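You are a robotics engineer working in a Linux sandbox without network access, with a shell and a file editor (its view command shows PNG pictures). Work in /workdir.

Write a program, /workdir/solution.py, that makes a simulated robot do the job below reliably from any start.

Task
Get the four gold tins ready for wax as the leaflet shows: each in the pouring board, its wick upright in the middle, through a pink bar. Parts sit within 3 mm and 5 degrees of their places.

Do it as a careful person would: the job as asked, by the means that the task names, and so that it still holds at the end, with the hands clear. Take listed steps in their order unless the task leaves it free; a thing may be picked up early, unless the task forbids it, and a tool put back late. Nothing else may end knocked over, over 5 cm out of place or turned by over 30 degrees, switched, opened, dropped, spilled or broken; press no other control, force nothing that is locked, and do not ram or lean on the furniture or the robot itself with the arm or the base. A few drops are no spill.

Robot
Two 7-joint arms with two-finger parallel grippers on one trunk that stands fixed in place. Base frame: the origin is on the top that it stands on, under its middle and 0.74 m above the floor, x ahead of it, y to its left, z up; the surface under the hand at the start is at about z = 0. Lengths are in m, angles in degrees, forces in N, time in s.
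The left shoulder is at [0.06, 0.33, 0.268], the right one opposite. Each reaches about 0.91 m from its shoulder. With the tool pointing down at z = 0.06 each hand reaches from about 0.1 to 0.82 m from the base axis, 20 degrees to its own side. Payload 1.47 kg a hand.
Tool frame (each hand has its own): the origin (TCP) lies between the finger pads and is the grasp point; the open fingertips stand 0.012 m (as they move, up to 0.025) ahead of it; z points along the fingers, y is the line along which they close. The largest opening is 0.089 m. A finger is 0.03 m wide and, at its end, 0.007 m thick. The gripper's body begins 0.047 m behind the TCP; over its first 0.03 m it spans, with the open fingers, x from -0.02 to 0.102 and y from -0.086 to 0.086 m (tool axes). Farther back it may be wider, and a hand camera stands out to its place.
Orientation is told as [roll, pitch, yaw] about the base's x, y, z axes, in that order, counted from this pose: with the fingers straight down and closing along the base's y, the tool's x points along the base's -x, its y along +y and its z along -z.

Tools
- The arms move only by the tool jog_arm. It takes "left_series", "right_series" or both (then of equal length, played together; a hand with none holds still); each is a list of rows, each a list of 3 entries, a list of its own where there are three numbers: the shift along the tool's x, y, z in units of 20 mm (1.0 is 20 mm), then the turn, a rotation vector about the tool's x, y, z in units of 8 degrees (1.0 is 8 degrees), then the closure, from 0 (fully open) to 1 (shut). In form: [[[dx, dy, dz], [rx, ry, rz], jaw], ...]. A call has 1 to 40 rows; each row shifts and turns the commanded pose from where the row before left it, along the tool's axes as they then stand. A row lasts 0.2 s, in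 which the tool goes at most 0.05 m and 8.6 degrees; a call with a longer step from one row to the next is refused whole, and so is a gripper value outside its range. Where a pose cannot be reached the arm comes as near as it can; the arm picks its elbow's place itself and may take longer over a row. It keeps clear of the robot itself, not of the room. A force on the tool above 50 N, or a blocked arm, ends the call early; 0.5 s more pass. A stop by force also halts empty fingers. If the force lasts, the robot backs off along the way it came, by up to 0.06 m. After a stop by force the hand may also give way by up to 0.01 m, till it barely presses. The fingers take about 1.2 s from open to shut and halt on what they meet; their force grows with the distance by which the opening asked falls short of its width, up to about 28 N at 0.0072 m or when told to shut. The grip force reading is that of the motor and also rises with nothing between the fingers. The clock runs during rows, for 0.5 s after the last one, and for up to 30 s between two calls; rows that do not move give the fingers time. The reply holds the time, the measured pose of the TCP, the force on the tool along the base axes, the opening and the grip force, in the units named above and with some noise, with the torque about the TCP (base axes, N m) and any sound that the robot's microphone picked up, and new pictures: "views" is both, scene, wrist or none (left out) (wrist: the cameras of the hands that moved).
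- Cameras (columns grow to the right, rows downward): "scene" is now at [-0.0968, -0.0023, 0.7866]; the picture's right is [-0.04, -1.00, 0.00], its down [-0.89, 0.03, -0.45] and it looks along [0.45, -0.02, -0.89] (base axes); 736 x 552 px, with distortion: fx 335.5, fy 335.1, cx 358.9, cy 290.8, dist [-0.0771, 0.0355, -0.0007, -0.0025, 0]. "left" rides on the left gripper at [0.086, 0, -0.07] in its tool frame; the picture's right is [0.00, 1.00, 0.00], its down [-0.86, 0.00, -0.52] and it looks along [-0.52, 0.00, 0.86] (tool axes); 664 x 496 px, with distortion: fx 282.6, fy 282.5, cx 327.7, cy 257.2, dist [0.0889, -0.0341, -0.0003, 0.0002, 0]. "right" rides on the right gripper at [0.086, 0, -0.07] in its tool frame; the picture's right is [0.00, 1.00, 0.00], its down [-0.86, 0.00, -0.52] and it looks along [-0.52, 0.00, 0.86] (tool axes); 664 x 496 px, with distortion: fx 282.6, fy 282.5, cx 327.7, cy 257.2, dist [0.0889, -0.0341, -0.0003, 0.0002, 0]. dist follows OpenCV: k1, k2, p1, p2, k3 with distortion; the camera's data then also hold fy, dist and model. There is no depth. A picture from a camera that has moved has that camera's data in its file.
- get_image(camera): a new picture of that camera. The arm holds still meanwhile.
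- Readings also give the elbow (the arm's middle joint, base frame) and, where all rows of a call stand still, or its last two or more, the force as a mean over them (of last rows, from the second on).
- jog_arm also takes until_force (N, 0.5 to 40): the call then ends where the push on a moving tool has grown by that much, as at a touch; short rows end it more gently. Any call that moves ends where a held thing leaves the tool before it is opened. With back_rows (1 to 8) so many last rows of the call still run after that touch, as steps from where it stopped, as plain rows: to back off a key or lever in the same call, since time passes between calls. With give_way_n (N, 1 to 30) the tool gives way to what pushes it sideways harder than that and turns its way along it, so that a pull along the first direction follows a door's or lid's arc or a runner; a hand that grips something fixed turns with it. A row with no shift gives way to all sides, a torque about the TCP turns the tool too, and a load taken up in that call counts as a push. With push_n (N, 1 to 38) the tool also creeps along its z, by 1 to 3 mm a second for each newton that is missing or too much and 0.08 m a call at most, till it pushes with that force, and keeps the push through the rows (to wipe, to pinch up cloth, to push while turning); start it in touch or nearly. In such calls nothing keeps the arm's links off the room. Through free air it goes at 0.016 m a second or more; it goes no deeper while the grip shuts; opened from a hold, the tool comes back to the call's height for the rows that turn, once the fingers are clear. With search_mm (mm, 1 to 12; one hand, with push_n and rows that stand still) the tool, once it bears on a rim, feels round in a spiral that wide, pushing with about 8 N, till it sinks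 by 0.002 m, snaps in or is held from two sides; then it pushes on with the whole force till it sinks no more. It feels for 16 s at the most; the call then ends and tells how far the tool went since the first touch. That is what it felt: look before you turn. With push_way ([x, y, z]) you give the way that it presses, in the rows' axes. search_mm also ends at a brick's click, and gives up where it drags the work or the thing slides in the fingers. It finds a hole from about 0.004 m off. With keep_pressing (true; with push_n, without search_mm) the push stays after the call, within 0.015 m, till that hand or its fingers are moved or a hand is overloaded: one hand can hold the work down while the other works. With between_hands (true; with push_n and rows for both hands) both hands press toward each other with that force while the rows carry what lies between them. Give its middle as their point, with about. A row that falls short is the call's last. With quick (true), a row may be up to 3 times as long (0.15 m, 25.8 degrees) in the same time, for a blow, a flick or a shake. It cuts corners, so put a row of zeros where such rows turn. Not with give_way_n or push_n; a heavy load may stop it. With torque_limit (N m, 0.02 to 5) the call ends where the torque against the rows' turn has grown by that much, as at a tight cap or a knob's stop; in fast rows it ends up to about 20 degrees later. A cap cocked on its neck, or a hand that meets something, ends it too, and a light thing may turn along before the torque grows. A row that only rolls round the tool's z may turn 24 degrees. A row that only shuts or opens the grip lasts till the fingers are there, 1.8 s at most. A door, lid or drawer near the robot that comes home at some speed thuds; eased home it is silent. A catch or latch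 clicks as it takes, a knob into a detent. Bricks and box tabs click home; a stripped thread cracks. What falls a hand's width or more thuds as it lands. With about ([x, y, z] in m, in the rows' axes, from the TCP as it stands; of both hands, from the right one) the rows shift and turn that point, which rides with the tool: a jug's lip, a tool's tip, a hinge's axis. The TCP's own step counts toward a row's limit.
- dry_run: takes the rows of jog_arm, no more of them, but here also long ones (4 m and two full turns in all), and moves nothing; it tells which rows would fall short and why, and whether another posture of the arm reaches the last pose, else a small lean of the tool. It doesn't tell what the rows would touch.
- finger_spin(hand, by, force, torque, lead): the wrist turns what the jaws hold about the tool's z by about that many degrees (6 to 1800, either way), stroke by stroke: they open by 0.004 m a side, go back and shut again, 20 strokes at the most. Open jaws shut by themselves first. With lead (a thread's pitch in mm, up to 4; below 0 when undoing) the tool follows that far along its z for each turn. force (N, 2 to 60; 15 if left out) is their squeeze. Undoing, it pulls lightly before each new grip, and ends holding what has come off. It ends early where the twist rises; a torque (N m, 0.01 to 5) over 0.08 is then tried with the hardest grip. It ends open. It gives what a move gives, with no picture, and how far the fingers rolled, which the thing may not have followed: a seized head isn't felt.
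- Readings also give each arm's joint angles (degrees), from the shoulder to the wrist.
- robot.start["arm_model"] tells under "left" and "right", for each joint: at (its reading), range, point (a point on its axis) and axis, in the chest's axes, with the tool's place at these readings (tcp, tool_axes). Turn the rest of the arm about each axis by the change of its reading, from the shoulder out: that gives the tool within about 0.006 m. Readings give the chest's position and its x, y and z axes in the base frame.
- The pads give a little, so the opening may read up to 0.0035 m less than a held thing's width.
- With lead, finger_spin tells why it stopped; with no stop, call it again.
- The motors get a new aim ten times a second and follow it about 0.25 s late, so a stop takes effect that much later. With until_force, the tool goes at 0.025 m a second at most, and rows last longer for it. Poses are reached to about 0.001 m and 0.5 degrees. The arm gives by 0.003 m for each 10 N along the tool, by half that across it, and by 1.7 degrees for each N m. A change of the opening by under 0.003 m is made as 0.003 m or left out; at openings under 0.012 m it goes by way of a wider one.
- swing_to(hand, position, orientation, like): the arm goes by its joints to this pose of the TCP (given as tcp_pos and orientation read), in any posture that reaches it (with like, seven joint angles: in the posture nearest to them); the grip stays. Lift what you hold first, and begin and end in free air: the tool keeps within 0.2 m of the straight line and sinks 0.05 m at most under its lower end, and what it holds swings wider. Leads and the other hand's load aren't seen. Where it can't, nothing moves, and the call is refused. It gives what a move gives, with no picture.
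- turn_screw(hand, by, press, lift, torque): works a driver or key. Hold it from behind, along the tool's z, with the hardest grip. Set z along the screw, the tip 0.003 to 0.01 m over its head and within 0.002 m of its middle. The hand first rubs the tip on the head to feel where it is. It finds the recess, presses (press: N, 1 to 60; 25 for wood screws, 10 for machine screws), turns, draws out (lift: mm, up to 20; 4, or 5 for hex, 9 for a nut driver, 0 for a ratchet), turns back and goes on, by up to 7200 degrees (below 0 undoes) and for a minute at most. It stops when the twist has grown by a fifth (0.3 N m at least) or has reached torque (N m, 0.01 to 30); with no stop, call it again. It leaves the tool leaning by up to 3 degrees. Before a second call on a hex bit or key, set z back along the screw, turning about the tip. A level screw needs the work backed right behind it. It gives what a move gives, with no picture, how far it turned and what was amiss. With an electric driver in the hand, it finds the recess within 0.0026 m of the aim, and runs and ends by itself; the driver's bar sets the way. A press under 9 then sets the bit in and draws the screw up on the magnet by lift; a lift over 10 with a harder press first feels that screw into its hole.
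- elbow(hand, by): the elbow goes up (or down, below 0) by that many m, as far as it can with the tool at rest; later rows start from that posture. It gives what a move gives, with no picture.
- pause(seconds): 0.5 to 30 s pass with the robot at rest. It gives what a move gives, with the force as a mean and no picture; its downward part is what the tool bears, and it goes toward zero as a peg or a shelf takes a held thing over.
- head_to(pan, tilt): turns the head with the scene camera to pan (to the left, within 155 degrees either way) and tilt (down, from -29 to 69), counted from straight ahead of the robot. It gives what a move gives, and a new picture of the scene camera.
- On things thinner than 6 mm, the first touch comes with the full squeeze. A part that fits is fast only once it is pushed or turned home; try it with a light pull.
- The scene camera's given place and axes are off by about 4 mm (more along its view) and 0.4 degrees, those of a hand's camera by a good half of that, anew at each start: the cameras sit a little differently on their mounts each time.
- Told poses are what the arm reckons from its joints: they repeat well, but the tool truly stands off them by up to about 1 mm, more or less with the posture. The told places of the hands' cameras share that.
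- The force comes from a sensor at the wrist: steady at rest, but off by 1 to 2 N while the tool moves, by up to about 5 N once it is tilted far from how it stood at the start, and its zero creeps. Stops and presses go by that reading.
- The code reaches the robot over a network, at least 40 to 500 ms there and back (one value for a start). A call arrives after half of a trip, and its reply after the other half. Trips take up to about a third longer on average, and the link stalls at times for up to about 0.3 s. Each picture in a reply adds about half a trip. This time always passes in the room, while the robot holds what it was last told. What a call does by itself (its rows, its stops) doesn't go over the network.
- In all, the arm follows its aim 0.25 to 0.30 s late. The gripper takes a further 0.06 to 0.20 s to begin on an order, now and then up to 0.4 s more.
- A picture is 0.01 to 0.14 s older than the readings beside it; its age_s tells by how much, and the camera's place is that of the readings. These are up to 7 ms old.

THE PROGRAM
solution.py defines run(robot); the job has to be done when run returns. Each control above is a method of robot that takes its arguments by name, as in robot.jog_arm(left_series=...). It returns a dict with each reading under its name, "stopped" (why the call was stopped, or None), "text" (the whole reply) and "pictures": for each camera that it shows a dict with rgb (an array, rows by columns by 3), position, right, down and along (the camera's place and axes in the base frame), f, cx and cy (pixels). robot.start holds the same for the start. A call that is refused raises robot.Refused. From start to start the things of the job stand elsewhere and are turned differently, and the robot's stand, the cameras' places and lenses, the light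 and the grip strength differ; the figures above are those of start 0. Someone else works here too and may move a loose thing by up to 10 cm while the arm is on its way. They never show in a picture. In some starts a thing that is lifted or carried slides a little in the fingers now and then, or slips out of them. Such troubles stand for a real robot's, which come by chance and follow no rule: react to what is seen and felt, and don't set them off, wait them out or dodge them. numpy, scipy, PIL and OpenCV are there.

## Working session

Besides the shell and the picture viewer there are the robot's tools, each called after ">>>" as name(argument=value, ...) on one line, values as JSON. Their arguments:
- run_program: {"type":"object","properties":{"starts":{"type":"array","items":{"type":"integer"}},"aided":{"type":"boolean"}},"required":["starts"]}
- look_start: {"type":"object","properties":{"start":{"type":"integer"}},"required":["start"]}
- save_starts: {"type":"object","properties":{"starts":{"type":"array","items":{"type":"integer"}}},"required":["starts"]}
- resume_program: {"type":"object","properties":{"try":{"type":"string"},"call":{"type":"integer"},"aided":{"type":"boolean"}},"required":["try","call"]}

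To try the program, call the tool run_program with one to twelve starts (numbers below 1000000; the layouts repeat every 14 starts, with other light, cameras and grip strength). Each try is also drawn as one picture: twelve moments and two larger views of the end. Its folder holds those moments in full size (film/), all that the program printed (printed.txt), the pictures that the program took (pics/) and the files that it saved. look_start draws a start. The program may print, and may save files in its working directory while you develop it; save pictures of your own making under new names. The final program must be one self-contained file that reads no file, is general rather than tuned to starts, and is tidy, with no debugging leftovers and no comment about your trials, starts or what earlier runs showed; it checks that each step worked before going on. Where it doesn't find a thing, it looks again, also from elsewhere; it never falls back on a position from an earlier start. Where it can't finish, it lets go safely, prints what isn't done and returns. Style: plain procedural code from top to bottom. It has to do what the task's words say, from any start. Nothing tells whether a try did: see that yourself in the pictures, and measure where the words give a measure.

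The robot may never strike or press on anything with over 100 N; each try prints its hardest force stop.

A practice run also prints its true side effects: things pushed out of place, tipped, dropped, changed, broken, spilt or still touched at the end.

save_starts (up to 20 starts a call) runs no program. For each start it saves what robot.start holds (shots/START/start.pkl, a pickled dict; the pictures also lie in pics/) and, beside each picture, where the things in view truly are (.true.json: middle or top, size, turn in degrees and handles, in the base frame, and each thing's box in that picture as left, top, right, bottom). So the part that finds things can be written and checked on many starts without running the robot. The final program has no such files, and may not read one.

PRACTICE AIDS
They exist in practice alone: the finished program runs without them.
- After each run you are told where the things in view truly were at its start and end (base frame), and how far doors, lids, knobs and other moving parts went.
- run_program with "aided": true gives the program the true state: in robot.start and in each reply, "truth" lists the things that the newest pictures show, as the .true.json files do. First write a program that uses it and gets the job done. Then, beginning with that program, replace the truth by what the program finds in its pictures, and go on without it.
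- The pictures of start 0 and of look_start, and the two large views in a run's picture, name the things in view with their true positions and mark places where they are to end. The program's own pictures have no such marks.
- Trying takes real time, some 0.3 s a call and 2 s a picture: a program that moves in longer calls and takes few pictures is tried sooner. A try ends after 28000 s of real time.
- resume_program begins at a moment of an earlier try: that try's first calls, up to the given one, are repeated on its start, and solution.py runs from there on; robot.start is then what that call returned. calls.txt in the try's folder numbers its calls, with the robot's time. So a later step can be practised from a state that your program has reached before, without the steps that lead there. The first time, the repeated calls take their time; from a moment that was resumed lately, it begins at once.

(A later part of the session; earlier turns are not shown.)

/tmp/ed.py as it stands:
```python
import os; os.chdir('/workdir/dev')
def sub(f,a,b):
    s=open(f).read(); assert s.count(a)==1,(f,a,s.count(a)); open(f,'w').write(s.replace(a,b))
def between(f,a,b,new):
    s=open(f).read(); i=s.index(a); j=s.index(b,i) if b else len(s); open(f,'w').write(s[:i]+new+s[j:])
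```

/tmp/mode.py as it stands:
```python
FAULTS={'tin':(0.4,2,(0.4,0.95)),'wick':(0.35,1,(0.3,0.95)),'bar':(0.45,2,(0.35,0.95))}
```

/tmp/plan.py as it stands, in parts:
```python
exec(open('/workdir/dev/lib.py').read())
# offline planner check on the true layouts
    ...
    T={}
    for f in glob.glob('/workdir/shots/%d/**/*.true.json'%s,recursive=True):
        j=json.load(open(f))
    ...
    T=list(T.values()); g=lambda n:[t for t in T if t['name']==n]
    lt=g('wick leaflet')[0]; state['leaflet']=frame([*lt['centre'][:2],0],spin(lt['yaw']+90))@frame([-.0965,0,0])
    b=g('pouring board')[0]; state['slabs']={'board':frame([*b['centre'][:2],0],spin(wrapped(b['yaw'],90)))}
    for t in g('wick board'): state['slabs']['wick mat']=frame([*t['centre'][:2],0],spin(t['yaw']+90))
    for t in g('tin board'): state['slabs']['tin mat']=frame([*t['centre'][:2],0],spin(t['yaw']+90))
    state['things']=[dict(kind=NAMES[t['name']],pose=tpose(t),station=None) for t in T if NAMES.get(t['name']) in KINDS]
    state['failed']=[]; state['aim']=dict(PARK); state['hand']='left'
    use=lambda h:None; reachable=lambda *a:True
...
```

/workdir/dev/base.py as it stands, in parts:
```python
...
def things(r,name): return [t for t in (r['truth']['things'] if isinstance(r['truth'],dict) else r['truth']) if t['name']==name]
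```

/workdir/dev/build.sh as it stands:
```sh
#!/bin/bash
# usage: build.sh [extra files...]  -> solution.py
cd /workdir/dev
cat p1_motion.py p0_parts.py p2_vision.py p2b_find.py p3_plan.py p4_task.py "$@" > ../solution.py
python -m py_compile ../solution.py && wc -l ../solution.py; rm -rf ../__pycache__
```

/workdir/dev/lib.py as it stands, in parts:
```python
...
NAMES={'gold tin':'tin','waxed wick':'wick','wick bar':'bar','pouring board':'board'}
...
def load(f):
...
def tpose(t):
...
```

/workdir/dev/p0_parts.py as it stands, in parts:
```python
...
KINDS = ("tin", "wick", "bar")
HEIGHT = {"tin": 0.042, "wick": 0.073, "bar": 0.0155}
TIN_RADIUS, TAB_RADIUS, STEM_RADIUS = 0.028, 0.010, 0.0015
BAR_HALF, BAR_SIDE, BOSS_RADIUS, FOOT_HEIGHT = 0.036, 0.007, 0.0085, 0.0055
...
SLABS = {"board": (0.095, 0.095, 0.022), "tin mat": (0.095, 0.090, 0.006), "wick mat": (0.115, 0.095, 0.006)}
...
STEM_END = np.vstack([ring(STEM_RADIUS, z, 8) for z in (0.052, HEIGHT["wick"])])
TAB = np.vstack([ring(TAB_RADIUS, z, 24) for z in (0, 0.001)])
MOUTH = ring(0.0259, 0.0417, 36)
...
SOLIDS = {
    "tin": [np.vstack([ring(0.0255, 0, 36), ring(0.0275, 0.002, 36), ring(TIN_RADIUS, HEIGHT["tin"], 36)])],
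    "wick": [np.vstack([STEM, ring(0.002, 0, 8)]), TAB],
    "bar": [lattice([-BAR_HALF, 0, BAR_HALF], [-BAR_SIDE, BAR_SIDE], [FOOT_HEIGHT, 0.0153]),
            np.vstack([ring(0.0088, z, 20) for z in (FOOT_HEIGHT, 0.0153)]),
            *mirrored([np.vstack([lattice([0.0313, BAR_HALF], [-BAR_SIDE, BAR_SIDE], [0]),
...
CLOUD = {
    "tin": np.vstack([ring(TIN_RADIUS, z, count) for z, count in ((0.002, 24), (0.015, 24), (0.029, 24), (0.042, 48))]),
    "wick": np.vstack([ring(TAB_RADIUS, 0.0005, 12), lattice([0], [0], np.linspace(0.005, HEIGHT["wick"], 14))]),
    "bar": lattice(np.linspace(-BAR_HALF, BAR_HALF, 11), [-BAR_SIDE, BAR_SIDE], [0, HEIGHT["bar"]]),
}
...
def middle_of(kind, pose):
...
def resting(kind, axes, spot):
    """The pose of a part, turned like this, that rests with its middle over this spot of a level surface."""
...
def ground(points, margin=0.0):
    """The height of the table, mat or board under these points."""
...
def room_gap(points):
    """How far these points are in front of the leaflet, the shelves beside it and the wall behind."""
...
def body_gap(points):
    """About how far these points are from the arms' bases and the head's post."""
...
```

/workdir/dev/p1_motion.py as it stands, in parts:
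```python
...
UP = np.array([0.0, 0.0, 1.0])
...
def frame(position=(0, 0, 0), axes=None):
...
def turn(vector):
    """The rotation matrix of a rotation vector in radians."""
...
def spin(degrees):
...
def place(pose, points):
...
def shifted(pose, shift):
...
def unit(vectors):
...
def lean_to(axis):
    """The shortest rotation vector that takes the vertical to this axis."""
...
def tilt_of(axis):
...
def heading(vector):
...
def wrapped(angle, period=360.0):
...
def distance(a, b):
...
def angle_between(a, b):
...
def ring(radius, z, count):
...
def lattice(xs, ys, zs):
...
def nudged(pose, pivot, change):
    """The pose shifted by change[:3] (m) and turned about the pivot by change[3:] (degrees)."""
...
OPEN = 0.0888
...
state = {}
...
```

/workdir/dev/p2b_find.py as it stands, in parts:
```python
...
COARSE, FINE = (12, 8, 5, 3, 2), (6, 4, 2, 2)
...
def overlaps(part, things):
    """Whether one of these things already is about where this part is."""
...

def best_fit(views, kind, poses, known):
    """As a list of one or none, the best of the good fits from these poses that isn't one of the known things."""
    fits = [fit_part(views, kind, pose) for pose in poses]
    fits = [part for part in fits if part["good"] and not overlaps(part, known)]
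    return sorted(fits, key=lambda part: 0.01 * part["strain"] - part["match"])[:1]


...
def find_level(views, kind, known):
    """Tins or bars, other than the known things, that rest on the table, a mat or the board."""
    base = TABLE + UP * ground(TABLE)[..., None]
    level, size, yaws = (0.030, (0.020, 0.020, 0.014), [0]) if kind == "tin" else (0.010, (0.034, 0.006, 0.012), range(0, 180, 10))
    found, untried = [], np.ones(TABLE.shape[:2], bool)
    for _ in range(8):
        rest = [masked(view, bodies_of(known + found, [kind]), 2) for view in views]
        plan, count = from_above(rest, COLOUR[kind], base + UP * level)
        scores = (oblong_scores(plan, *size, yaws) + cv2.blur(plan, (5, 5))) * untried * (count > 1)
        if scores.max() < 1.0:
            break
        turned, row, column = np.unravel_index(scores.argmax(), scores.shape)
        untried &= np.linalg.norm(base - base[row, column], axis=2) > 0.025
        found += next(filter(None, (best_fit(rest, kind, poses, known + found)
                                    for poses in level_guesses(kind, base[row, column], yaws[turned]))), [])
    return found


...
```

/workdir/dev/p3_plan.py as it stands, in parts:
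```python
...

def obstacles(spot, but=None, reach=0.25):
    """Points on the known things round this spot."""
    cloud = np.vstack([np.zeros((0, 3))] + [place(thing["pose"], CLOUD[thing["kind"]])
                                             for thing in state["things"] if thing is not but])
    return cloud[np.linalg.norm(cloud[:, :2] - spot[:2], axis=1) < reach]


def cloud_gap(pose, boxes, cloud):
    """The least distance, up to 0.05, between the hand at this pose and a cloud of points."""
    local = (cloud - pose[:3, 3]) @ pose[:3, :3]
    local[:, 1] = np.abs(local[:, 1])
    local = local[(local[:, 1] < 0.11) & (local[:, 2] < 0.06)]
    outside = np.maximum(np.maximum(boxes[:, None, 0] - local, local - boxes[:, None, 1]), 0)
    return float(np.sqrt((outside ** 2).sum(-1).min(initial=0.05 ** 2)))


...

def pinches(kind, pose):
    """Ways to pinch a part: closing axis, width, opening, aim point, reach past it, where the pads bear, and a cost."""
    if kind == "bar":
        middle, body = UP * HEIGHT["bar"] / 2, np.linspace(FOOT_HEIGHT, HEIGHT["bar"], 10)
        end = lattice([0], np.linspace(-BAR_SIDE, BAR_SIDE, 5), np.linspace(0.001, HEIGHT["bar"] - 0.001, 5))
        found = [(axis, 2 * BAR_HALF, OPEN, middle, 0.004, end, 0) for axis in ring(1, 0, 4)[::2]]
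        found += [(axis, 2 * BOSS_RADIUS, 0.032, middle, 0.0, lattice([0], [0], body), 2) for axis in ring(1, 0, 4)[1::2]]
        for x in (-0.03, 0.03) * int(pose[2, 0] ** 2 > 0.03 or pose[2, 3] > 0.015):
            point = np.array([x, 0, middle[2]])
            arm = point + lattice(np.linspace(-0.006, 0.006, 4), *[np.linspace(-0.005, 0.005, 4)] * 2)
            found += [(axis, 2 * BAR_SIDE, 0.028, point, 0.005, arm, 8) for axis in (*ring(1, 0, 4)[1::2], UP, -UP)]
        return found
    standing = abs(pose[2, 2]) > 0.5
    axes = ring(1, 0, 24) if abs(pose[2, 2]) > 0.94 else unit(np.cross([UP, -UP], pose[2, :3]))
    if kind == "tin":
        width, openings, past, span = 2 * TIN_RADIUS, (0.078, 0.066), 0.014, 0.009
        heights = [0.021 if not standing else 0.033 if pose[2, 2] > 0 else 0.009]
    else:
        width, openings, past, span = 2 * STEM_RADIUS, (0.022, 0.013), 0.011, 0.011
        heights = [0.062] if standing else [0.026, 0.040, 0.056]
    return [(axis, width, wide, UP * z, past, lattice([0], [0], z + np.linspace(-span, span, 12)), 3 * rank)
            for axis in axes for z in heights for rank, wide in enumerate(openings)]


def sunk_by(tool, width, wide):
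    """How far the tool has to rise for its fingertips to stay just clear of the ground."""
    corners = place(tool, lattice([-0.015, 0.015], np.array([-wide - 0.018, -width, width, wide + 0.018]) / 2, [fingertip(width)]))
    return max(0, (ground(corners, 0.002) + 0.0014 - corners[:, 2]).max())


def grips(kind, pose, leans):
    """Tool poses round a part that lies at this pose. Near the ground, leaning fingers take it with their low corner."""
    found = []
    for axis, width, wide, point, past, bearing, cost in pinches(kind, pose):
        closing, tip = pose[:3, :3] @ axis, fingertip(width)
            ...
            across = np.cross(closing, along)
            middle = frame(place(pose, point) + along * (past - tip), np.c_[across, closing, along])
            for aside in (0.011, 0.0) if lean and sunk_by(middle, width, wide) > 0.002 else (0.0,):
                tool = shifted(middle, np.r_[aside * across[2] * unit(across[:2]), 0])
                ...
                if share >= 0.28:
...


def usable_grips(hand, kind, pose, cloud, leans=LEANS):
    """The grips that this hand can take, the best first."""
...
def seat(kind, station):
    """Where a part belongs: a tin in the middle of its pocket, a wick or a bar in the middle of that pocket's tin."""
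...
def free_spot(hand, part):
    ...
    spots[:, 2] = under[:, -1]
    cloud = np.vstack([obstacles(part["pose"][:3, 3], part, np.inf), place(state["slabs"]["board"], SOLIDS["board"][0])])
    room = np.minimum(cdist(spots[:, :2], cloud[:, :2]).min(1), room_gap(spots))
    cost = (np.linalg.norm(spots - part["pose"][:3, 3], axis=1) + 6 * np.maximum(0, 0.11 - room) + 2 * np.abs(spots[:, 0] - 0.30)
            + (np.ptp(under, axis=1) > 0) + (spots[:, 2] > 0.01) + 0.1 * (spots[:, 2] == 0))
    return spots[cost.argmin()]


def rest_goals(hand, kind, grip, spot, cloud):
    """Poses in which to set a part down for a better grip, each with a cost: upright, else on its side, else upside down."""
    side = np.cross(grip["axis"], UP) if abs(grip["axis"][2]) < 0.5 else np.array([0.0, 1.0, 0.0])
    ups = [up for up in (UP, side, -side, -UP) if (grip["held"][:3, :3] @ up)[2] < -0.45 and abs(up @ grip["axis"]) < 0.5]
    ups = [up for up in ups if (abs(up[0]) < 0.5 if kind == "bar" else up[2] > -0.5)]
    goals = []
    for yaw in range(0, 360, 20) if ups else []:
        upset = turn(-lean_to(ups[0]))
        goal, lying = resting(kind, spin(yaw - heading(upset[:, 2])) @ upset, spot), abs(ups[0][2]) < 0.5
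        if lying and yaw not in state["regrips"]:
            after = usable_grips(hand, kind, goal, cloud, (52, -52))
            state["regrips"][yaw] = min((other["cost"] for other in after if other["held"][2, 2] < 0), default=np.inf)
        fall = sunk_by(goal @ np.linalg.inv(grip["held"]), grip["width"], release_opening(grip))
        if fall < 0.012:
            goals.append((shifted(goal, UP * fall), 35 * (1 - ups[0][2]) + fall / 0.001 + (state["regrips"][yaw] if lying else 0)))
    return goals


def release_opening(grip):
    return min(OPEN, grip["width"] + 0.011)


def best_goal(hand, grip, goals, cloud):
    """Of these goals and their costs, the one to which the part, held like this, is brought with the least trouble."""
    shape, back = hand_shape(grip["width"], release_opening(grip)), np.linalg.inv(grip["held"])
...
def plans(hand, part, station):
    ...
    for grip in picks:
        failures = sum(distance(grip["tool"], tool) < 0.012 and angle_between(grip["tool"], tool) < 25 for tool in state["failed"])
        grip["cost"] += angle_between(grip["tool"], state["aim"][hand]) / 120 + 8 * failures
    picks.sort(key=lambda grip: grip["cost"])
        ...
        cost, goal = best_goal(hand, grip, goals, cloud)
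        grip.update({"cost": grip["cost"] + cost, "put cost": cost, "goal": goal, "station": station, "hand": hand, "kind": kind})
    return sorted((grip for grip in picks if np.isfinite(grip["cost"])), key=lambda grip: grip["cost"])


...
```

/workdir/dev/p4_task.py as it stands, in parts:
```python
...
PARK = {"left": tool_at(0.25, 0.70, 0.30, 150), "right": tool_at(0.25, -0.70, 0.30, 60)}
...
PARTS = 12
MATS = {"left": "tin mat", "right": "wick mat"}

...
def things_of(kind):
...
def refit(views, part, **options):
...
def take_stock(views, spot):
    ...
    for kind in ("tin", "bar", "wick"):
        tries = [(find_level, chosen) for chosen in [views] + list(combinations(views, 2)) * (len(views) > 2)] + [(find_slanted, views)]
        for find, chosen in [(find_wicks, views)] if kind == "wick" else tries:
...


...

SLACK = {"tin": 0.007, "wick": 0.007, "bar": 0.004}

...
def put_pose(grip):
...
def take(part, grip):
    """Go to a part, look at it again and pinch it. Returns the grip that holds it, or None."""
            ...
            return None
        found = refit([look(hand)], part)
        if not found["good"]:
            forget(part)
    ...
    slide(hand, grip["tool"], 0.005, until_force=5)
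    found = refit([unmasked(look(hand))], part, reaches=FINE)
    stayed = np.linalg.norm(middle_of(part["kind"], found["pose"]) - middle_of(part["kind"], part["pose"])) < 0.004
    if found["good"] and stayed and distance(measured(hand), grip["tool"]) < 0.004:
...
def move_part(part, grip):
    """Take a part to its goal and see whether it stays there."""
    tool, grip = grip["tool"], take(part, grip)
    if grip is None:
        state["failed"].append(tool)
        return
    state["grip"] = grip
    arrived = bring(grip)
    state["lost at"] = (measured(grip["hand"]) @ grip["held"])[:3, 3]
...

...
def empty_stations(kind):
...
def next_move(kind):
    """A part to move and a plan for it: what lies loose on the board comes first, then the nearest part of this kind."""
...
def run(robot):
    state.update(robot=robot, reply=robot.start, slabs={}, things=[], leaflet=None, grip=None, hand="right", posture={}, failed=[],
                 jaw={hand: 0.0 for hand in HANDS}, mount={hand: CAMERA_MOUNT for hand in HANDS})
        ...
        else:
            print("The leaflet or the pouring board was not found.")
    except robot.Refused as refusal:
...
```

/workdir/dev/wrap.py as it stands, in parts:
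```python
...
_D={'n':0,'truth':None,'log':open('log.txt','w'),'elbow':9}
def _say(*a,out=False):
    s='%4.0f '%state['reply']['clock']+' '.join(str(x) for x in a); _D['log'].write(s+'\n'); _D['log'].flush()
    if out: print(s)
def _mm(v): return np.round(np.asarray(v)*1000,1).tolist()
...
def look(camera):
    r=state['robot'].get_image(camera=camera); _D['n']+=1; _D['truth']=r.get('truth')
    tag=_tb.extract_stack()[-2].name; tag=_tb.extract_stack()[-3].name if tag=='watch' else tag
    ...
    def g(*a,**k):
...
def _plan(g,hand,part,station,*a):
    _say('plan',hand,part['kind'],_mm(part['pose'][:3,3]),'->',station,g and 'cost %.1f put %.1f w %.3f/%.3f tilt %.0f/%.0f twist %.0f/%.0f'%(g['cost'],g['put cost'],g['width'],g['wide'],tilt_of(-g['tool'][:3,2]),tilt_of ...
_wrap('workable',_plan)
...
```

View /tmp/a.png

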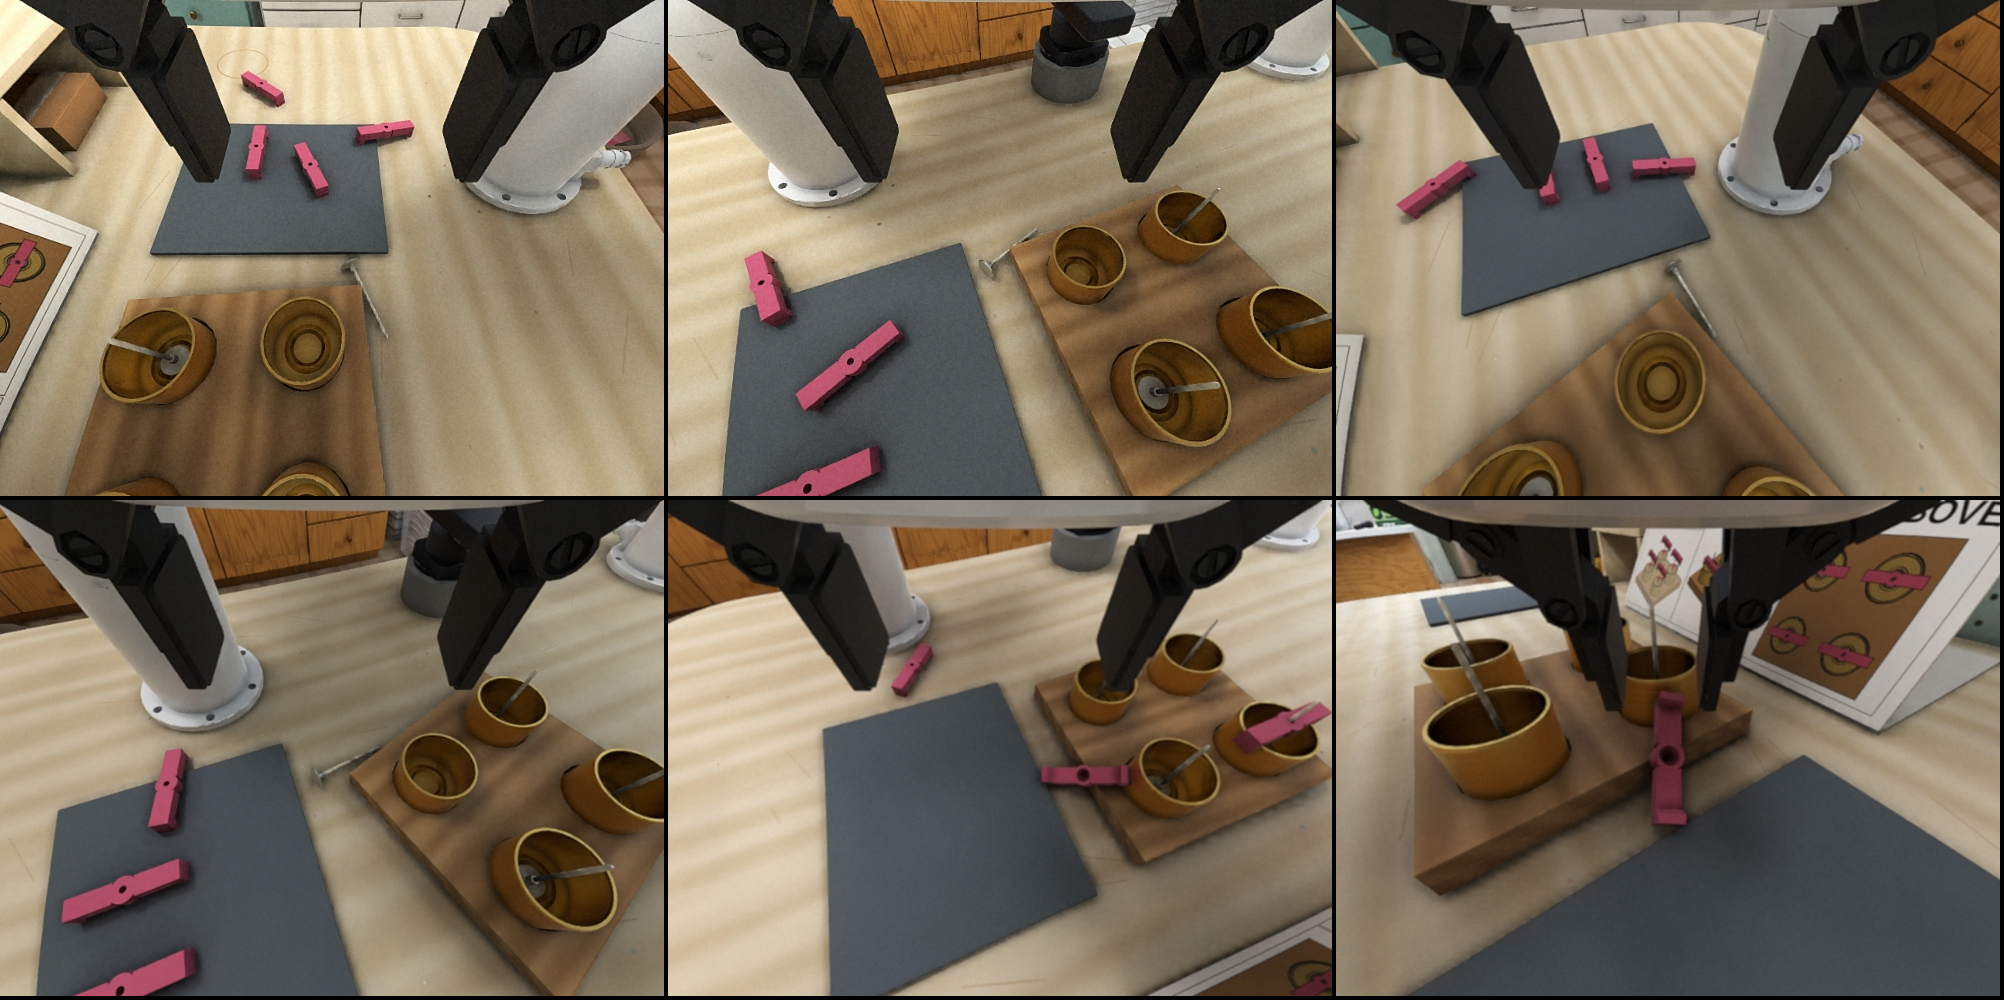

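```bash
cd /workdir; grep -h "found" runs/009*/log.txt | awk '$1<75{print $3,$4,$5}' | tr -d '[]' | awk '{print $1,$2}' | sort | awk '{a[$1]=a[$1]" "$2} END{for(k in a)print k,a[k]}'
cd dev; python - <<'E'
exec(open('/tmp/ed.py').read())
sub('p0_parts.py','''SHEET =''','''BOARD_EDGE = np.vstack([lattice([0.095], np.linspace(-0.095, 0.087, 24), [SLABS["board"][2]]) @ spin(yaw) for yaw in (0, 90, 180, 270)])
SHEET =''')
between('p3_plan.py','def obstacles','def cloud_gap','''def obstacles(spot, but=None, reach=0.25):
    """Points on the board's edge and on the known things round this spot."""
    cloud = np.vstack([place(state["slabs"]["board"], BOARD_EDGE)]
                      + [place(thing["pose"], CLOUD[thing["kind"]]) for thing in state["things"] if thing is not but])
    return cloud[np.linalg.norm(cloud[:, :2] - spot[:2], axis=1) < reach]


''')
sub('p3_plan.py','''    cloud = np.vstack([obstacles(part["pose"][:3, 3], part, np.inf), place(state["slabs"]["board"], SOLIDS["board"][0])])
    room = np.minimum(cdist(spots[:, :2], cloud[:, :2]).min(1), room_gap(spots))
''','''    room = np.minimum(cdist(spots[:, :2], obstacles(spots[0], part, np.inf)[:, :2]).min(1), room_gap(spots))
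''')
sub('p3_plan.py','''np.maximum(0, 0.11 - room) + 2 * np.abs(spots[:, 0] - 0.30)
            + (np.ptp(under, axis=1) > 0) + (spots[:, 2] > 0.01) + 0.1 * (spots[:, 2] == 0))''','''np.maximum(0, 0.13 - room) + 2 * np.abs(spots[:, 0] - 0.31)
            + (np.ptp(under, axis=1) > 0) + (spots[:, 2] > 0.01) + 0.1 * (spots[:, 2] == 0)
            + sum(0.15 * (np.linalg.norm(spots - tool[:3, 3], axis=1) < 0.05) for tool in state["tried"]))''')
sub('p3_plan.py','''        failures = sum(distance(grip["tool"], tool) < 0.012 and angle_between(grip["tool"], tool) < 25 for tool in state["failed"])
        grip["cost"] += angle_between(grip["tool"], state["aim"][hand]) / 120 + 8 * failures''','''        repeats = sum(distance(grip["tool"], tool) < 0.012 and angle_between(grip["tool"], tool) < 25 for tool in state["tried"])
        grip["cost"] += angle_between(grip["tool"], state["aim"][hand]) / 120 + 8 * repeats''')
sub('p3_plan.py','''    return [(axis, width, wide, UP * z, past, lattice([0], [0], z + np.linspace(-span, span, 12)), 3 * rank)
            for axis in axes for z in heights for rank, wide in enumerate(openings)]
''','''    found = [(axis, width, wide, UP * z, past, lattice([0], [0], z + np.linspace(-span, span, 12)), 3 * rank)
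             for axis in axes for z in heights for rank, wide in enumerate(openings)]
    if kind == "wick" and not standing:
        found += [(axis, TAB_THICKNESS, 0.013, UP * 0, -0.004, ring(0.009, 0, 24), 4) for axis in (UP, -UP)]
    return found
''')
sub('p0_parts.py','''TIN_RADIUS, TAB_RADIUS, STEM_RADIUS = 0.028, 0.010, 0.0015''','''TIN_RADIUS, TAB_RADIUS, TAB_THICKNESS, STEM_RADIUS = 0.028, 0.010, 0.001, 0.0015''')
sub('p0_parts.py','''for z in (0, 0.001)])''','''for z in (0, TAB_THICKNESS)])''')
between('p3_plan.py','def rest_goals','def release_opening','''def rest_goals(hand, kind, grip, spot, cloud):
    """Poses in which to set a part down for a better grip, each with a cost: upright, else on its side, else upside down.

    Let go with a slight lean, it settles by itself."""
    back = -grip["held"][2, :3]
    side = np.cross(grip["axis"], UP) if abs(grip["axis"][2]) < 0.5 else np.eye(3)[1] if kind == "bar" else back
    ups = [up for up in (UP, side, -side, -UP) if up @ back > 0.25 and abs(up @ grip["axis"]) < 0.5
           and (abs(up[0]) < 0.5 if kind == "bar" else up[2] > -0.5)]
    goals = []
    for up, lean in [(up, lean) for up in ups[:2] for lean in (0, 15)]:
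        upset = turn(-lean_to(turn(unit(np.cross(up, back)) * np.radians(lean)) @ up))
        for yaw in range(0, 360, 20):
            axes = spin(yaw - heading(upset[:, 2]) * (up[2] < 0.5)) @ upset
            goal, lying = resting(kind, axes, spot), abs(up[2]) < 0.5
            if lying and yaw not in state["regrips"]:
                after = usable_grips(hand, kind, resting(kind, spin(yaw + 90) @ turn([np.pi / 2, 0, 0]), spot), cloud, (45, -45))
                state["regrips"][yaw] = min((other["cost"] for other in after if other["held"][2, 2] < -0.6), default=np.inf)
            fall = sunk_by(goal @ np.linalg.inv(grip["held"]), grip["width"], release_opening(grip))
            cost = 40 * (1 - up[2]) + lean / 3 + fall / 0.001 + (state["regrips"][yaw] if lying else 0)
            goals += [(shifted(goal, UP * fall), cost)] * int(fall < 0.012)
    return goals


''')
sub('p4_task.py','''    tool, grip = grip["tool"], take(part, grip)
    if grip is None:
        state["failed"].append(tool)
        return
''','''    tool, grip = grip["tool"], take(part, grip)
    if grip is None or grip["station"] is None:
        state["tried"].append(tool)
    if grip is None:
        return
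''')
sub('p4_task.py','failed=[]','tried=[]')
sub('p4_task.py','''        found = refit([look(hand)], part)
''','''        found = refit([look(hand)], part, play=CLOSE_PLAY)
''')
sub('p4_task.py','''part, reaches=FINE)
    stayed''','''part, reaches=FINE, play=CLOSE_PLAY)
    stayed''')
sub('p4_task.py','''SLACK = {''','''CLOSE_PLAY = [0.008, 0.008, 0.002, 2, 2, 12]
SLACK = {''')
sub('p2b_find.py','''def best_fit(views, kind, poses, known):
    """As a list of one or none, the best of the good fits from these poses that isn't one of the known things."""''','''def best_fit(views, kind, poses, known, least=0.0):
    """As a list of one or none, the best of the good fits from these poses that isn't one of the known things."""''')
sub('p2b_find.py','''if part["good"] and not overlaps(part, known)]''','''if part["good"] and part["match"] > least and not overlaps(part, known)]''')
sub('p2b_find.py','''best_fit(rest, kind, poses, known + found)''','''best_fit(rest, kind, poses, known + found, 0.72)''')
E
sed -i "s/state\['failed'\]/state['tried']/" /tmp/plan.py
cat > /tmp/mc.py <<'E'
exec(open('/workdir/dev/lib.py').read())
import copy
kind=sys.argv[1]; N=int(sys.argv[2]); rng=np.random.default_rng(int(sys.argv[3]) if len(sys.argv)>3 else 0)
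use=lambda h:None; reachable=lambda *a:True
def layout(s):
    T={}
    for f in glob.glob('/workdir/shots/%d/**/*.true.json'%s,recursive=True):
        j=json.load(open(f))
        for t in (j['things'] if isinstance(j,dict) else j): T[t['name'],tuple(t['centre'])]=t
    T=list(T.values()); g=lambda n:[t for t in T if t['name']==n]
    lt=g('wick leaflet')[0]; state['leaflet']=frame([*lt['centre'][:2],0],spin(lt['yaw']+90))@frame([-.0965,0,0])
    b=g('pouring board')[0]; state['slabs']={'board':frame([*b['centre'][:2],0],spin(wrapped(b['yaw'],90)))}
    for t in g('wick board'): state['slabs']['wick mat']=frame([*t['centre'][:2],0],spin(t['yaw']+90))
    for t in g('tin board'): state['slabs']['tin mat']=frame([*t['centre'][:2],0],spin(t['yaw']+90))
    state['things']=[dict(kind=NAMES[t['name']],pose=tpose(t),station=None) for t in T if NAMES.get(t['name']) in KINDS]
    state['aim']=dict(PARK); state['hand']='right'; state['tried']=[]
def lie(kind,axes,spot):
    p=resting(kind,axes,spot*[1,1,0]); return p
DENSE={'wick':np.vstack([ring(.01,0,16),lattice([0],[0],np.linspace(0,.073,30))]),'bar':lattice(np.linspace(-.036,.036,19),[-.007,.007],[0,.0155]),'tin':CLOUD['tin']}
def free(kind,pose,part):
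    pts=place(pose,DENSE[kind]); m=.0015*(kind=='wick')
    if (pts[:,2]<ground(pts,m)-.0065).any() or room_gap(pts).min()<.001 or body_gap(pts).min()<0: return False
    for t in state['things']:
        if t is part: continue
        if t['kind']=='tin':
            if (np.linalg.norm((pts-t['pose'][:3,3])[:,:2],axis=1)<.0295).any(): return False
        elif cdist(pts,place(t['pose'],DENSE[t['kind']])).min()<.004: return False
    return True
def settle(kind,goal):
    if kind=='wick' and goal[2,2]<.5: return resting(kind,spin(heading(goal[:3,2]))@turn([0,np.radians(96.7),0]),np.r_[middle_of(kind,goal)[:2],ground(goal[:3,3])])
    up=max((s*e for e in np.eye(3) for s in (1,-1)),key=lambda u:(goal[:3,:3]@u)[2]) if kind=='bar' or abs(goal[2,2])>.5 else unit(goal[2,:3]*[1,1,0])
    return resting(kind,turn(-lean_to(goal[:3,:3]@up))@goal[:3,:3],np.r_[middle_of(kind,goal)[:2],ground(goal[:3,3])])
res=[];t0=time.time()
for i in range(N):
    s=int(rng.integers(14)); layout(s); n=int(rng.integers(4))
    for k in KINDS[:KINDS.index(kind)+1]:
        state['things']=[t for t in state['things'] if t['kind']!=k]+([] if k!=kind else sorted(things_of(k),key=lambda t:distance(t['pose'],state['slabs']['board']))[n+1:])
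        for st in ([0,1,2,3] if k!='tin' else [2,3,0,1])[:4 if k!=kind else n]: state['things'].append(dict(kind=k,pose=seat(k,st),station=st))
    part=dict(kind=kind,station=None); b=state['slabs']['board'][:3,3]
    while 1:
        spot=b+[rng.uniform(-.14,.13),rng.uniform(-.24,.1)*(1 if kind!='tin' else -1),0]; spot[2]=ground(spot); yaw=rng.uniform(0,360)
        axes=spin(yaw)@(turn([0,np.radians(96.7),0]) if kind=='wick' else turn([np.radians(rng.choice([0,90,180,-90] if kind=='bar' else [90,90,180])),0,0]))
        pose=resting(kind,axes,spot)
        if free(kind,pose,part) and np.ptp(ground(place(pose,DENSE[kind])))<.01: break
    if kind=='wick':
        tip=place(pose,UP*.073); sg=rng.choice([-1,1])
        for _ in range(int(rng.uniform(0,120))):
            q=nudged(pose,tip,np.r_[0,0,0,0,0,sg*1.5])
            if not free(kind,q,part) or ground(q[:3,3])!=spot[2]: break
            pose=q
    part['pose']=pose; state['things'].append(part); out=[]; keep=[t for t in things_of(kind) if t['station'] is None and t is not part]
    on_b=on_board; on_board=lambda p:on_b(p)
    desc='%2d n%d %s yaw %4.0f tilt %3.0f'%(s,n,(place(np.linalg.inv(state['slabs']['board']),middle_of(kind,pose))*1000).round(),heading(pose[:3,2 if kind!='bar' else 0]),tilt_of(pose[:3,2]))
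    on_board=on_b
    for step in range(10):
        m=next_move(kind) if empty_stations(kind) else None
        if m is None: break
        p,gr=m
        if p is part: out.append('%s%s:%.0f/%.0f(%.0f,%.0f w%.0f)'%(gr['hand'][0].upper(),gr['station'],gr['cost'],gr['put cost'],tilt_of(-gr['tool'][:3,2]),tilt_of(-put_pose(gr)[:3,2]),gr['width']*1000))
        if gr['station'] is None: state['tried'].append(gr['tool']); p['pose']=settle(kind,gr['goal'])
        else: p['pose']=gr['goal']; p['station']=gr['station']
        if part['station'] is not None: break
    ok=part['station'] is not None; res.append((ok,len(out)))
    if not ok or len(out)>2 or i<4: print('OK  ' if ok else 'FAIL',i,desc,' '.join(out),flush=True)
print(kind,'ok',sum(r[0] for r in res),'of',N,'steps',np.bincount([r[1] for r in res if r[0]]),'%.0fs'%(time.time()-t0))
E
(python /tmp/mc.py wick 50 > /tmp/o1.txt 2>&1 &  python /tmp/mc.py bar 40 > /tmp/o2.txt 2>&1; wait); cat /tmp/o1.txt /tmp/o2.txt
```

```text
wick  0.5 0.55 0.56 0.59 0.59 0.61 0.64 0.71 0.71 0.73 0.74 0.79
tin  0.64 0.73 0.75 0.77 0.8 0.81 0.83 0.85 0.88 0.88 0.9 0.91
bar  0.81 0.87 0.87 0.88 0.88 0.89 0.89 0.89 0.89 0.91 0.92 0.93
OK   0 11 n2 [ -43. -232.   12.] yaw    6 tilt  97 RNone:21/10(38,59 w3) R3:1/1(0,0 w3)
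OK   1 11 n2 [ 102. -232.   12.] yaw  -45 tilt  97 RNone:21/10(38,59 w3) R3:1/1(0,0 w3)
FAIL 2 10 n2 [109.  41.   6.] yaw -111 tilt  97 
OK   3  9 n3 [  27. -124.    6.] yaw  141 tilt  97 RNone:53/49(0,7 w3) RNone:19/6(60,37 w3) R3:1/1(0,0 w3)
OK   4  3 n0 [-128. -108.    6.] yaw   90 tilt  97 RNone:54/49(10,3 w3) RNone:20/6(60,37 w3) R3:1/1(0,0 w3)
OK   5  6 n2 [-139.  -91.    6.] yaw   56 tilt  97 RNone:52/49(10,3 w3) RNone:19/6(60,37 w3) R3:1/1(0,0 w3)
OK   6  8 n2 [  99. -129.    6.] yaw   38 tilt  97 RNone:55/49(0,7 w3) RNone:20/11(45,37 w3) R3:1/1(0,0 w3)
OK   7  8 n1 [58. -5. 28.] yaw  -24 tilt  97 RNone:67/49(31,0 w1) RNone:20/11(45,37 w3) R3:1/1(0,0 w3)
OK   8  1 n2 [  -9. -142.   12.] yaw   47 tilt  97 RNone:51/49(0,7 w3) RNone:20/11(45,37 w3) R3:1/1(0,0 w3)
OK   9 12 n0 [  90. -164.    6.] yaw  107 tilt  97 RNone:52/49(0,7 w3) RNone:19/6(60,37 w3) R3:1/1(0,0 w3)
OK   10  0 n3 [ -79. -157.    6.] yaw   47 tilt  97 RNone:67/49(38,0 w1) RNone:20/14(30,52 w3) R3:1/1(0,0 w3)
OK   13  3 n2 [ -29. -126.    6.] yaw    9 tilt  97 RNone:53/49(0,7 w3) RNone:20/10(38,59 w3) R3:1/1(0,0 w3)
OK   14  0 n0 [101.  85.   6.] yaw  -76 tilt  97 RNone:62/49(12,0 w1) RNone:22/11(45,37 w3) R3:1/1(0,0 w3)
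OK   15 12 n2 [  -2. -207.   12.] yaw  132 tilt  97 RNone:66/52(20,27 w3) RNone:19/6(60,37 w3) R3:1/1(0,0 w3)
OK   16  4 n0 [ -57. -175.   12.] yaw -118 tilt  97 RNone:54/50(10,17 w3) RNone:20/6(60,37 w3) R3:1/1(0,0 w3)
OK   17  2 n3 [  87. -184.    6.] yaw -105 tilt  97 RNone:51/49(0,7 w3) RNone:20/14(30,52 w3) R3:1/1(0,0 w3)
OK   18  4 n0 [-100.  -94.    6.] yaw  -79 tilt  97 RNone:68/50(10,17 w3) RNone:20/6(60,37 w3) R3:1/1(0,0 w3)
OK   19  6 n0 [ 100. -209.   12.] yaw   38 tilt  97 RNone:50/49(0,7 w3) RNone:19/6(60,37 w3) R3:1/1(0,0 w3)
FAIL 20  2 n3 [-105.  -42.    6.] yaw   89 tilt  97 
OK   21 11 n2 [30. 72. 28.] yaw   26 tilt  97 RNone:68/50(21,0 w1) RNone:22/10(52,30 w3) R2:1/1(0,0 w3)
FAIL 23 11 n2 [ -63. -109.    6.] yaw  176 tilt  97 
OK   25 11 n0 [-17.  52.  28.] yaw -107 tilt  97 RNone:59/49(12,0 w1) RNone:22/11(45,37 w3) R2:1/1(0,0 w3)
OK   26  3 n3 [-133.  -50.    6.] yaw  157 tilt  97 RNone:55/50(10,17 w3) RNone:19/6(60,37 w3) R3:1/1(0,0 w3)
FAIL 30 12 n0 [-55.   6.  28.] yaw  -37 tilt  97 
OK   31  4 n3 [-124. -232.    6.] yaw -151 tilt  97 RNone:60/48(31,0 w1) RNone:20/6(60,37 w3) R3:1/1(0,0 w3)
OK   32  7 n3 [-129.  -42.    6.] yaw  151 tilt  97 LNone:49/49(0,7 w3) LNone:19/6(60,37 w3) L3:1/1(0,0 w3)
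OK   33  3 n1 [  30. -197.   12.] yaw  175 tilt  97 RNone:50/49(0,7 w3) RNone:19/6(60,37 w3) R3:1/1(0,0 w3)
OK   34 11 n1 [ -40. -185.    6.] yaw -170 tilt  97 RNone:62/49(31,0 w1) RNone:20/10(38,59 w3) R3:1/1(0,0 w3)
OK   35  2 n0 [ 106. -212.    6.] yaw    2 tilt  97 RNone:55/49(0,7 w3) RNone:20/11(45,37 w3) R3:1/1(0,0 w3)
OK   36  7 n3 [ -10. -112.    6.] yaw -153 tilt  97 RNone:61/49(0,7 w3) RNone:20/6(60,37 w3) R3:1/1(0,0 w3)
OK   39  9 n0 [ 118. -102.    6.] yaw   59 tilt  97 RNone:55/49(0,7 w3) RNone:20/11(45,37 w3) R3:1/1(0,0 w3)
OK   40 12 n3 [-133. -168.    6.] yaw -131 tilt  97 RNone:60/48(31,0 w1) RNone:20/10(38,59 w3) R3:1/1(0,0 w3)
OK   41 11 n2 [ -56. -243.   12.] yaw  164 tilt  97 RNone:59/52(20,27 w3) RNone:20/6(60,37 w3) R3:1/1(0,0 w3)
FAIL 42  6 n0 [ 33. -19.  28.] yaw -171 tilt  97 
OK   43  5 n1 [ -41. -139.   12.] yaw -164 tilt  97 RNone:51/49(0,7 w3) RNone:19/6(60,37 w3) R3:1/1(0,0 w3)
OK   48  8 n2 [  73. -166.   12.] yaw   70 tilt  97 RNone:49/49(0,7 w3) RNone:20/11(45,37 w3) R3:1/1(0,0 w3)
wick ok 45 of 50 steps [ 0  0 16 29] 150s
OK   0 11 n2 [ -43. -232.   14.] yaw    6 tilt   0 R2:20/12(20,20 w17)
FAIL 1 11 n2 [-131.   -6.    9.] yaw   63 tilt  90 
OK   2  1 n3 [   9. -138.    9.] yaw  152 tilt  90 RNone:54/50(0,0 w72) RNone:20/8(52,23 w72) R3:3/1(0,0 w72)
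OK   3  0 n0 [  89. -150.   15.] yaw  -44 tilt  90 RNone:51/49(0,0 w72) R3:21/8(60,30 w72)
FAIL 7  7 n2 [12. 25. 31.] yaw  149 tilt  90 
OK   14  6 n1 [  -9. -123.    8.] yaw   -2 tilt 180 RNone:70/59(45,30 w72) RNone:22/11(45,30 w72) R1:2/1(0,0 w72)
OK   15  4 n0 [120.  73.   8.] yaw  -91 tilt 180 RNone:85/80(0,0 w72) RNone:76/61(60,15 w72) RNone:24/12(45,30 w72) R2:3/1(0,0 w72)
OK   16 12 n3 [ -99. -102.    8.] yaw  -32 tilt 180 RNone:86/81(10,10 w72) RNone:69/58(45,30 w72) RNone:20/8(52,23 w72) R3:2/1(0,0 w72)
FAIL 18  0 n2 [-6. 12. 30.] yaw   64 tilt 180 
OK   23  2 n2 [  69. -166.   14.] yaw  130 tilt 180 RNone:69/58(45,30 w72) RNone:20/8(52,23 w72) R2:6/2(10,10 w72)
OK   24  5 n1 [-104. -107.    8.] yaw    0 tilt 180 RNone:96/83(20,20 w14) RNone:70/58(45,30 w72) R3:22/8(60,30 w72)
OK   26 11 n0 [129. -56.   8.] yaw  -89 tilt 180 RNone:86/81(10,10 w72) RNone:68/55(60,15 w72) R2:19/8(52,38 w72)
OK   27 12 n0 [  10. -227.   14.] yaw -104 tilt 180 RNone:71/61(38,37 w72) RNone:24/17(30,45 w72) R3:2/1(0,0 w72)
OK   28  7 n0 [-102. -157.   14.] yaw  141 tilt 180 RNone:72/58(45,30 w72) RNone:21/11(45,30 w72) R2:3/1(0,0 w72)
OK   31  2 n1 [ 109. -176.    9.] yaw -176 tilt  90 RNone:75/58(60,60 w72) RNone:19/8(52,23 w72) R3:2/1(0,0 w72)
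OK   32  7 n0 [-164. -109.    8.] yaw -153 tilt 180 RNone:103/82(20,20 w14) RNone:68/58(45,30 w72) RNone:26/21(20,55 w72) R2:3/1(0,0 w72)
FAIL 33  8 n1 [136.  58.   9.] yaw   55 tilt  90 
OK   34  8 n2 [-119. -120.   14.] yaw -102 tilt 180 RNone:89/81(10,10 w17) RNone:72/64(30,45 w72) R2:21/12(38,52 w72)
bar ok 36 of 40 steps [ 0 13 11  9  3] 27s
```

```bash
cd /workdir/dev; python - <<'E'
exec(open('/tmp/ed.py').read())
between('p3_plan.py','def pinches','def sunk_by','''def bar_pinches(pose):
    """A bar is pinched by its ends or across its boss; off the table or at a slant, also by one of its arms."""
    middle, body = UP * HEIGHT["bar"] / 2, np.linspace(FOOT_HEIGHT, HEIGHT["bar"], 10)
    end = lattice([0], np.linspace(-BAR_SIDE, BAR_SIDE, 5), np.linspace(0.001, HEIGHT["bar"] - 0.001, 5))
    found = [(axis, 2 * BAR_HALF, wide, middle, 0.004, aside, end, cost + 500 * abs(aside))
             for axis in ring(1, 0, 4)[::2] for aside in (0, 0.011, -0.011) for wide, cost in ((OPEN, 0), (0.080, 4))]
    found += [(axis, 2 * BOSS_RADIUS, 0.032, middle, 0.0, 0, lattice([0], [0], body), 2) for axis in ring(1, 0, 4)[1::2]]
    for x in (-0.040, -0.026, 0.026, 0.040) * int(abs(pose[2, 0]) > 0.17 or pose[2, 2] < 0.9 or pose[2, 3] > 0.015):
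        arm = middle + lattice(np.sign(x) * np.linspace(0.024, BAR_HALF, 5), *[np.linspace(-0.005, 0.005, 3)] * 2)
        found += [(axis, 2 * BAR_SIDE, 0.022, middle + [x, 0, 0], 0.004, 0, arm, 9) for axis in (*ring(1, 0, 4)[1::2], UP, -UP)]
    return found


def pinches(kind, pose):
    """Ways to pinch a part: closing axis, width, opening, aim point, reach past and beside it, where the pads bear, cost."""
    if kind == "bar":
        return bar_pinches(pose)
    standing = abs(pose[2, 2]) > 0.5
    axes = ring(1, 0, 24) if abs(pose[2, 2]) > 0.94 else unit(np.cross([UP, -UP], pose[2, :3]))
    if kind == "tin":
        width, openings, past, span = 2 * TIN_RADIUS, (0.078, 0.066), 0.014, 0.009
        heights = [0.021 if not standing else 0.033 if pose[2, 2] > 0 else 0.009]
    else:
        width, openings, past, span = 2 * STEM_RADIUS, (0.022, 0.013) + (0.008,) * (not standing), 0.011, 0.008
        heights = [0.062] if standing else [0.019, 0.030, 0.041, 0.052, 0.063]
    found = [(axis, width, wide, UP * z, past, 0, lattice([0], [0], z + np.linspace(-span, span, 12)), 3 * rank)
             for axis in axes for z in heights for rank, wide in enumerate(openings)]
    if kind == "wick" and not standing:
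        found += [(axis, TAB_THICKNESS, 0.010, UP * 0, -0.004, aside, ring(0.009, 0, 24), 4 + 300 * abs(aside))
                  for axis in (UP, -UP) for aside in (0, 0.008, -0.008)]
    return found


''')
sub('p3_plan.py','''past, bearing, cost in pinches''','''past, beside, bearing, cost in pinches''')
sub('p3_plan.py','''along * (past - tip), np.c_''','''along * (past - tip) + across * beside, np.c_''')
sub('p3_plan.py','''if lean and sunk_by(middle''','''if lean and not beside and sunk_by(middle''')
E
sed -i 's/if not ok or len(out)>2 or i<4:/if not ok or len(out)>3:/' /tmp/mc.py
(python /tmp/mc.py wick 50 > /tmp/o1.txt 2>&1 &  (python /tmp/mc.py bar 60; python /tmp/mc.py tin 20) > /tmp/o2.txt 2>&1; wait); cat /tmp/o1.txt /tmp/o2.txt
```

```text
FAIL 42  6 n0 [ 33. -19.  28.] yaw -171 tilt  97 
wick ok 49 of 50 steps [ 0  0 18 31] 219s
FAIL 7  7 n2 [12. 25. 31.] yaw  149 tilt  90 
OK   15  4 n0 [120.  73.   8.] yaw  -91 tilt 180 RNone:85/80(0,0 w72) RNone:76/61(60,15 w72) RNone:24/12(45,30 w72) R2:3/1(0,0 w72)
OK   16 12 n3 [ -99. -102.    8.] yaw  -32 tilt 180 RNone:86/81(10,10 w72) RNone:69/58(45,30 w72) RNone:20/8(52,23 w72) R3:2/1(0,0 w72)
OK   18  0 n2 [-6. 12. 30.] yaw   64 tilt 180 RNone:101/81(0,0 w14) RNone:68/58(45,30 w72) RNone:56/52(20,20 w72) R3:23/9(60,30 w72)
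OK   32  7 n0 [-164. -109.    8.] yaw -153 tilt 180 RNone:103/82(20,20 w14) RNone:68/58(45,30 w72) RNone:26/21(20,55 w72) R2:3/1(0,0 w72)
FAIL 33  8 n1 [136.  58.   9.] yaw   55 tilt  90 
OK   45 10 n3 [145. -58.   8.] yaw   59 tilt 180 RNone:90/81(10,10 w17) RNone:72/64(30,45 w72) RNone:20/8(52,23 w72) R3:2/1(0,0 w72)
bar ok 58 of 60 steps [ 0 18 21 14  5] 92s
tin ok 20 of 20 steps [ 0  0  8 12] 40s
```

```bash
cd /workdir/dev; python - <<'E'
exec(open('/tmp/ed.py').read())
sub('p4_task.py','''+ [(find_slanted, views)]''','''+ [(find_slanted, views)] * 2''')
sub('wrap.py','''    if out: print(s)''','''    if out: _D['out']=_D.get('out',0)+1
    if out and (_D['out']<22 or 'END' in s): print(s.replace('; the commanded pose is now the measured one','')[:170])''')
sub('wrap.py','''    r=state['robot'].get_image(camera=camera); _D['n']+=1;''','''    assert _D['n']<220,'too long'
    r=state['robot'].get_image(camera=camera); _D['n']+=1;''')
sub('wrap.py','''_D['dt'],out=bool(g and station is None))''','''_D['dt'])
_mp=move_part
def move_part(part,g):
    odd=g['station'] is None or g['cost']>16
    _say('MOVE',g['hand'],g['kind'],_mm(middle_of(g['kind'],part['pose'])),'tilt %.0f ->'%tilt_of(part['pose'][:3,2]),g['station'],'cost %.0f w %.0f lean %.0f/%.0f'%(g['cost'],g['width']*1000,tilt_of(-g['tool'][:3,2]),tilt_of(-put_pose(g)[:3,2])),out=odd); _mp(part,g)''')
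E
echo "FAULTS={'tin':(0.3,1,(0.4,0.95)),'wick':(0.5,2,(0.35,0.8)),'bar':(0.5,2,(0.45,0.95))}" > /tmp/mode.py; ./build.sh wrap.py faults.py /tmp/mode.py
```

```text
1527 ../solution.py
```

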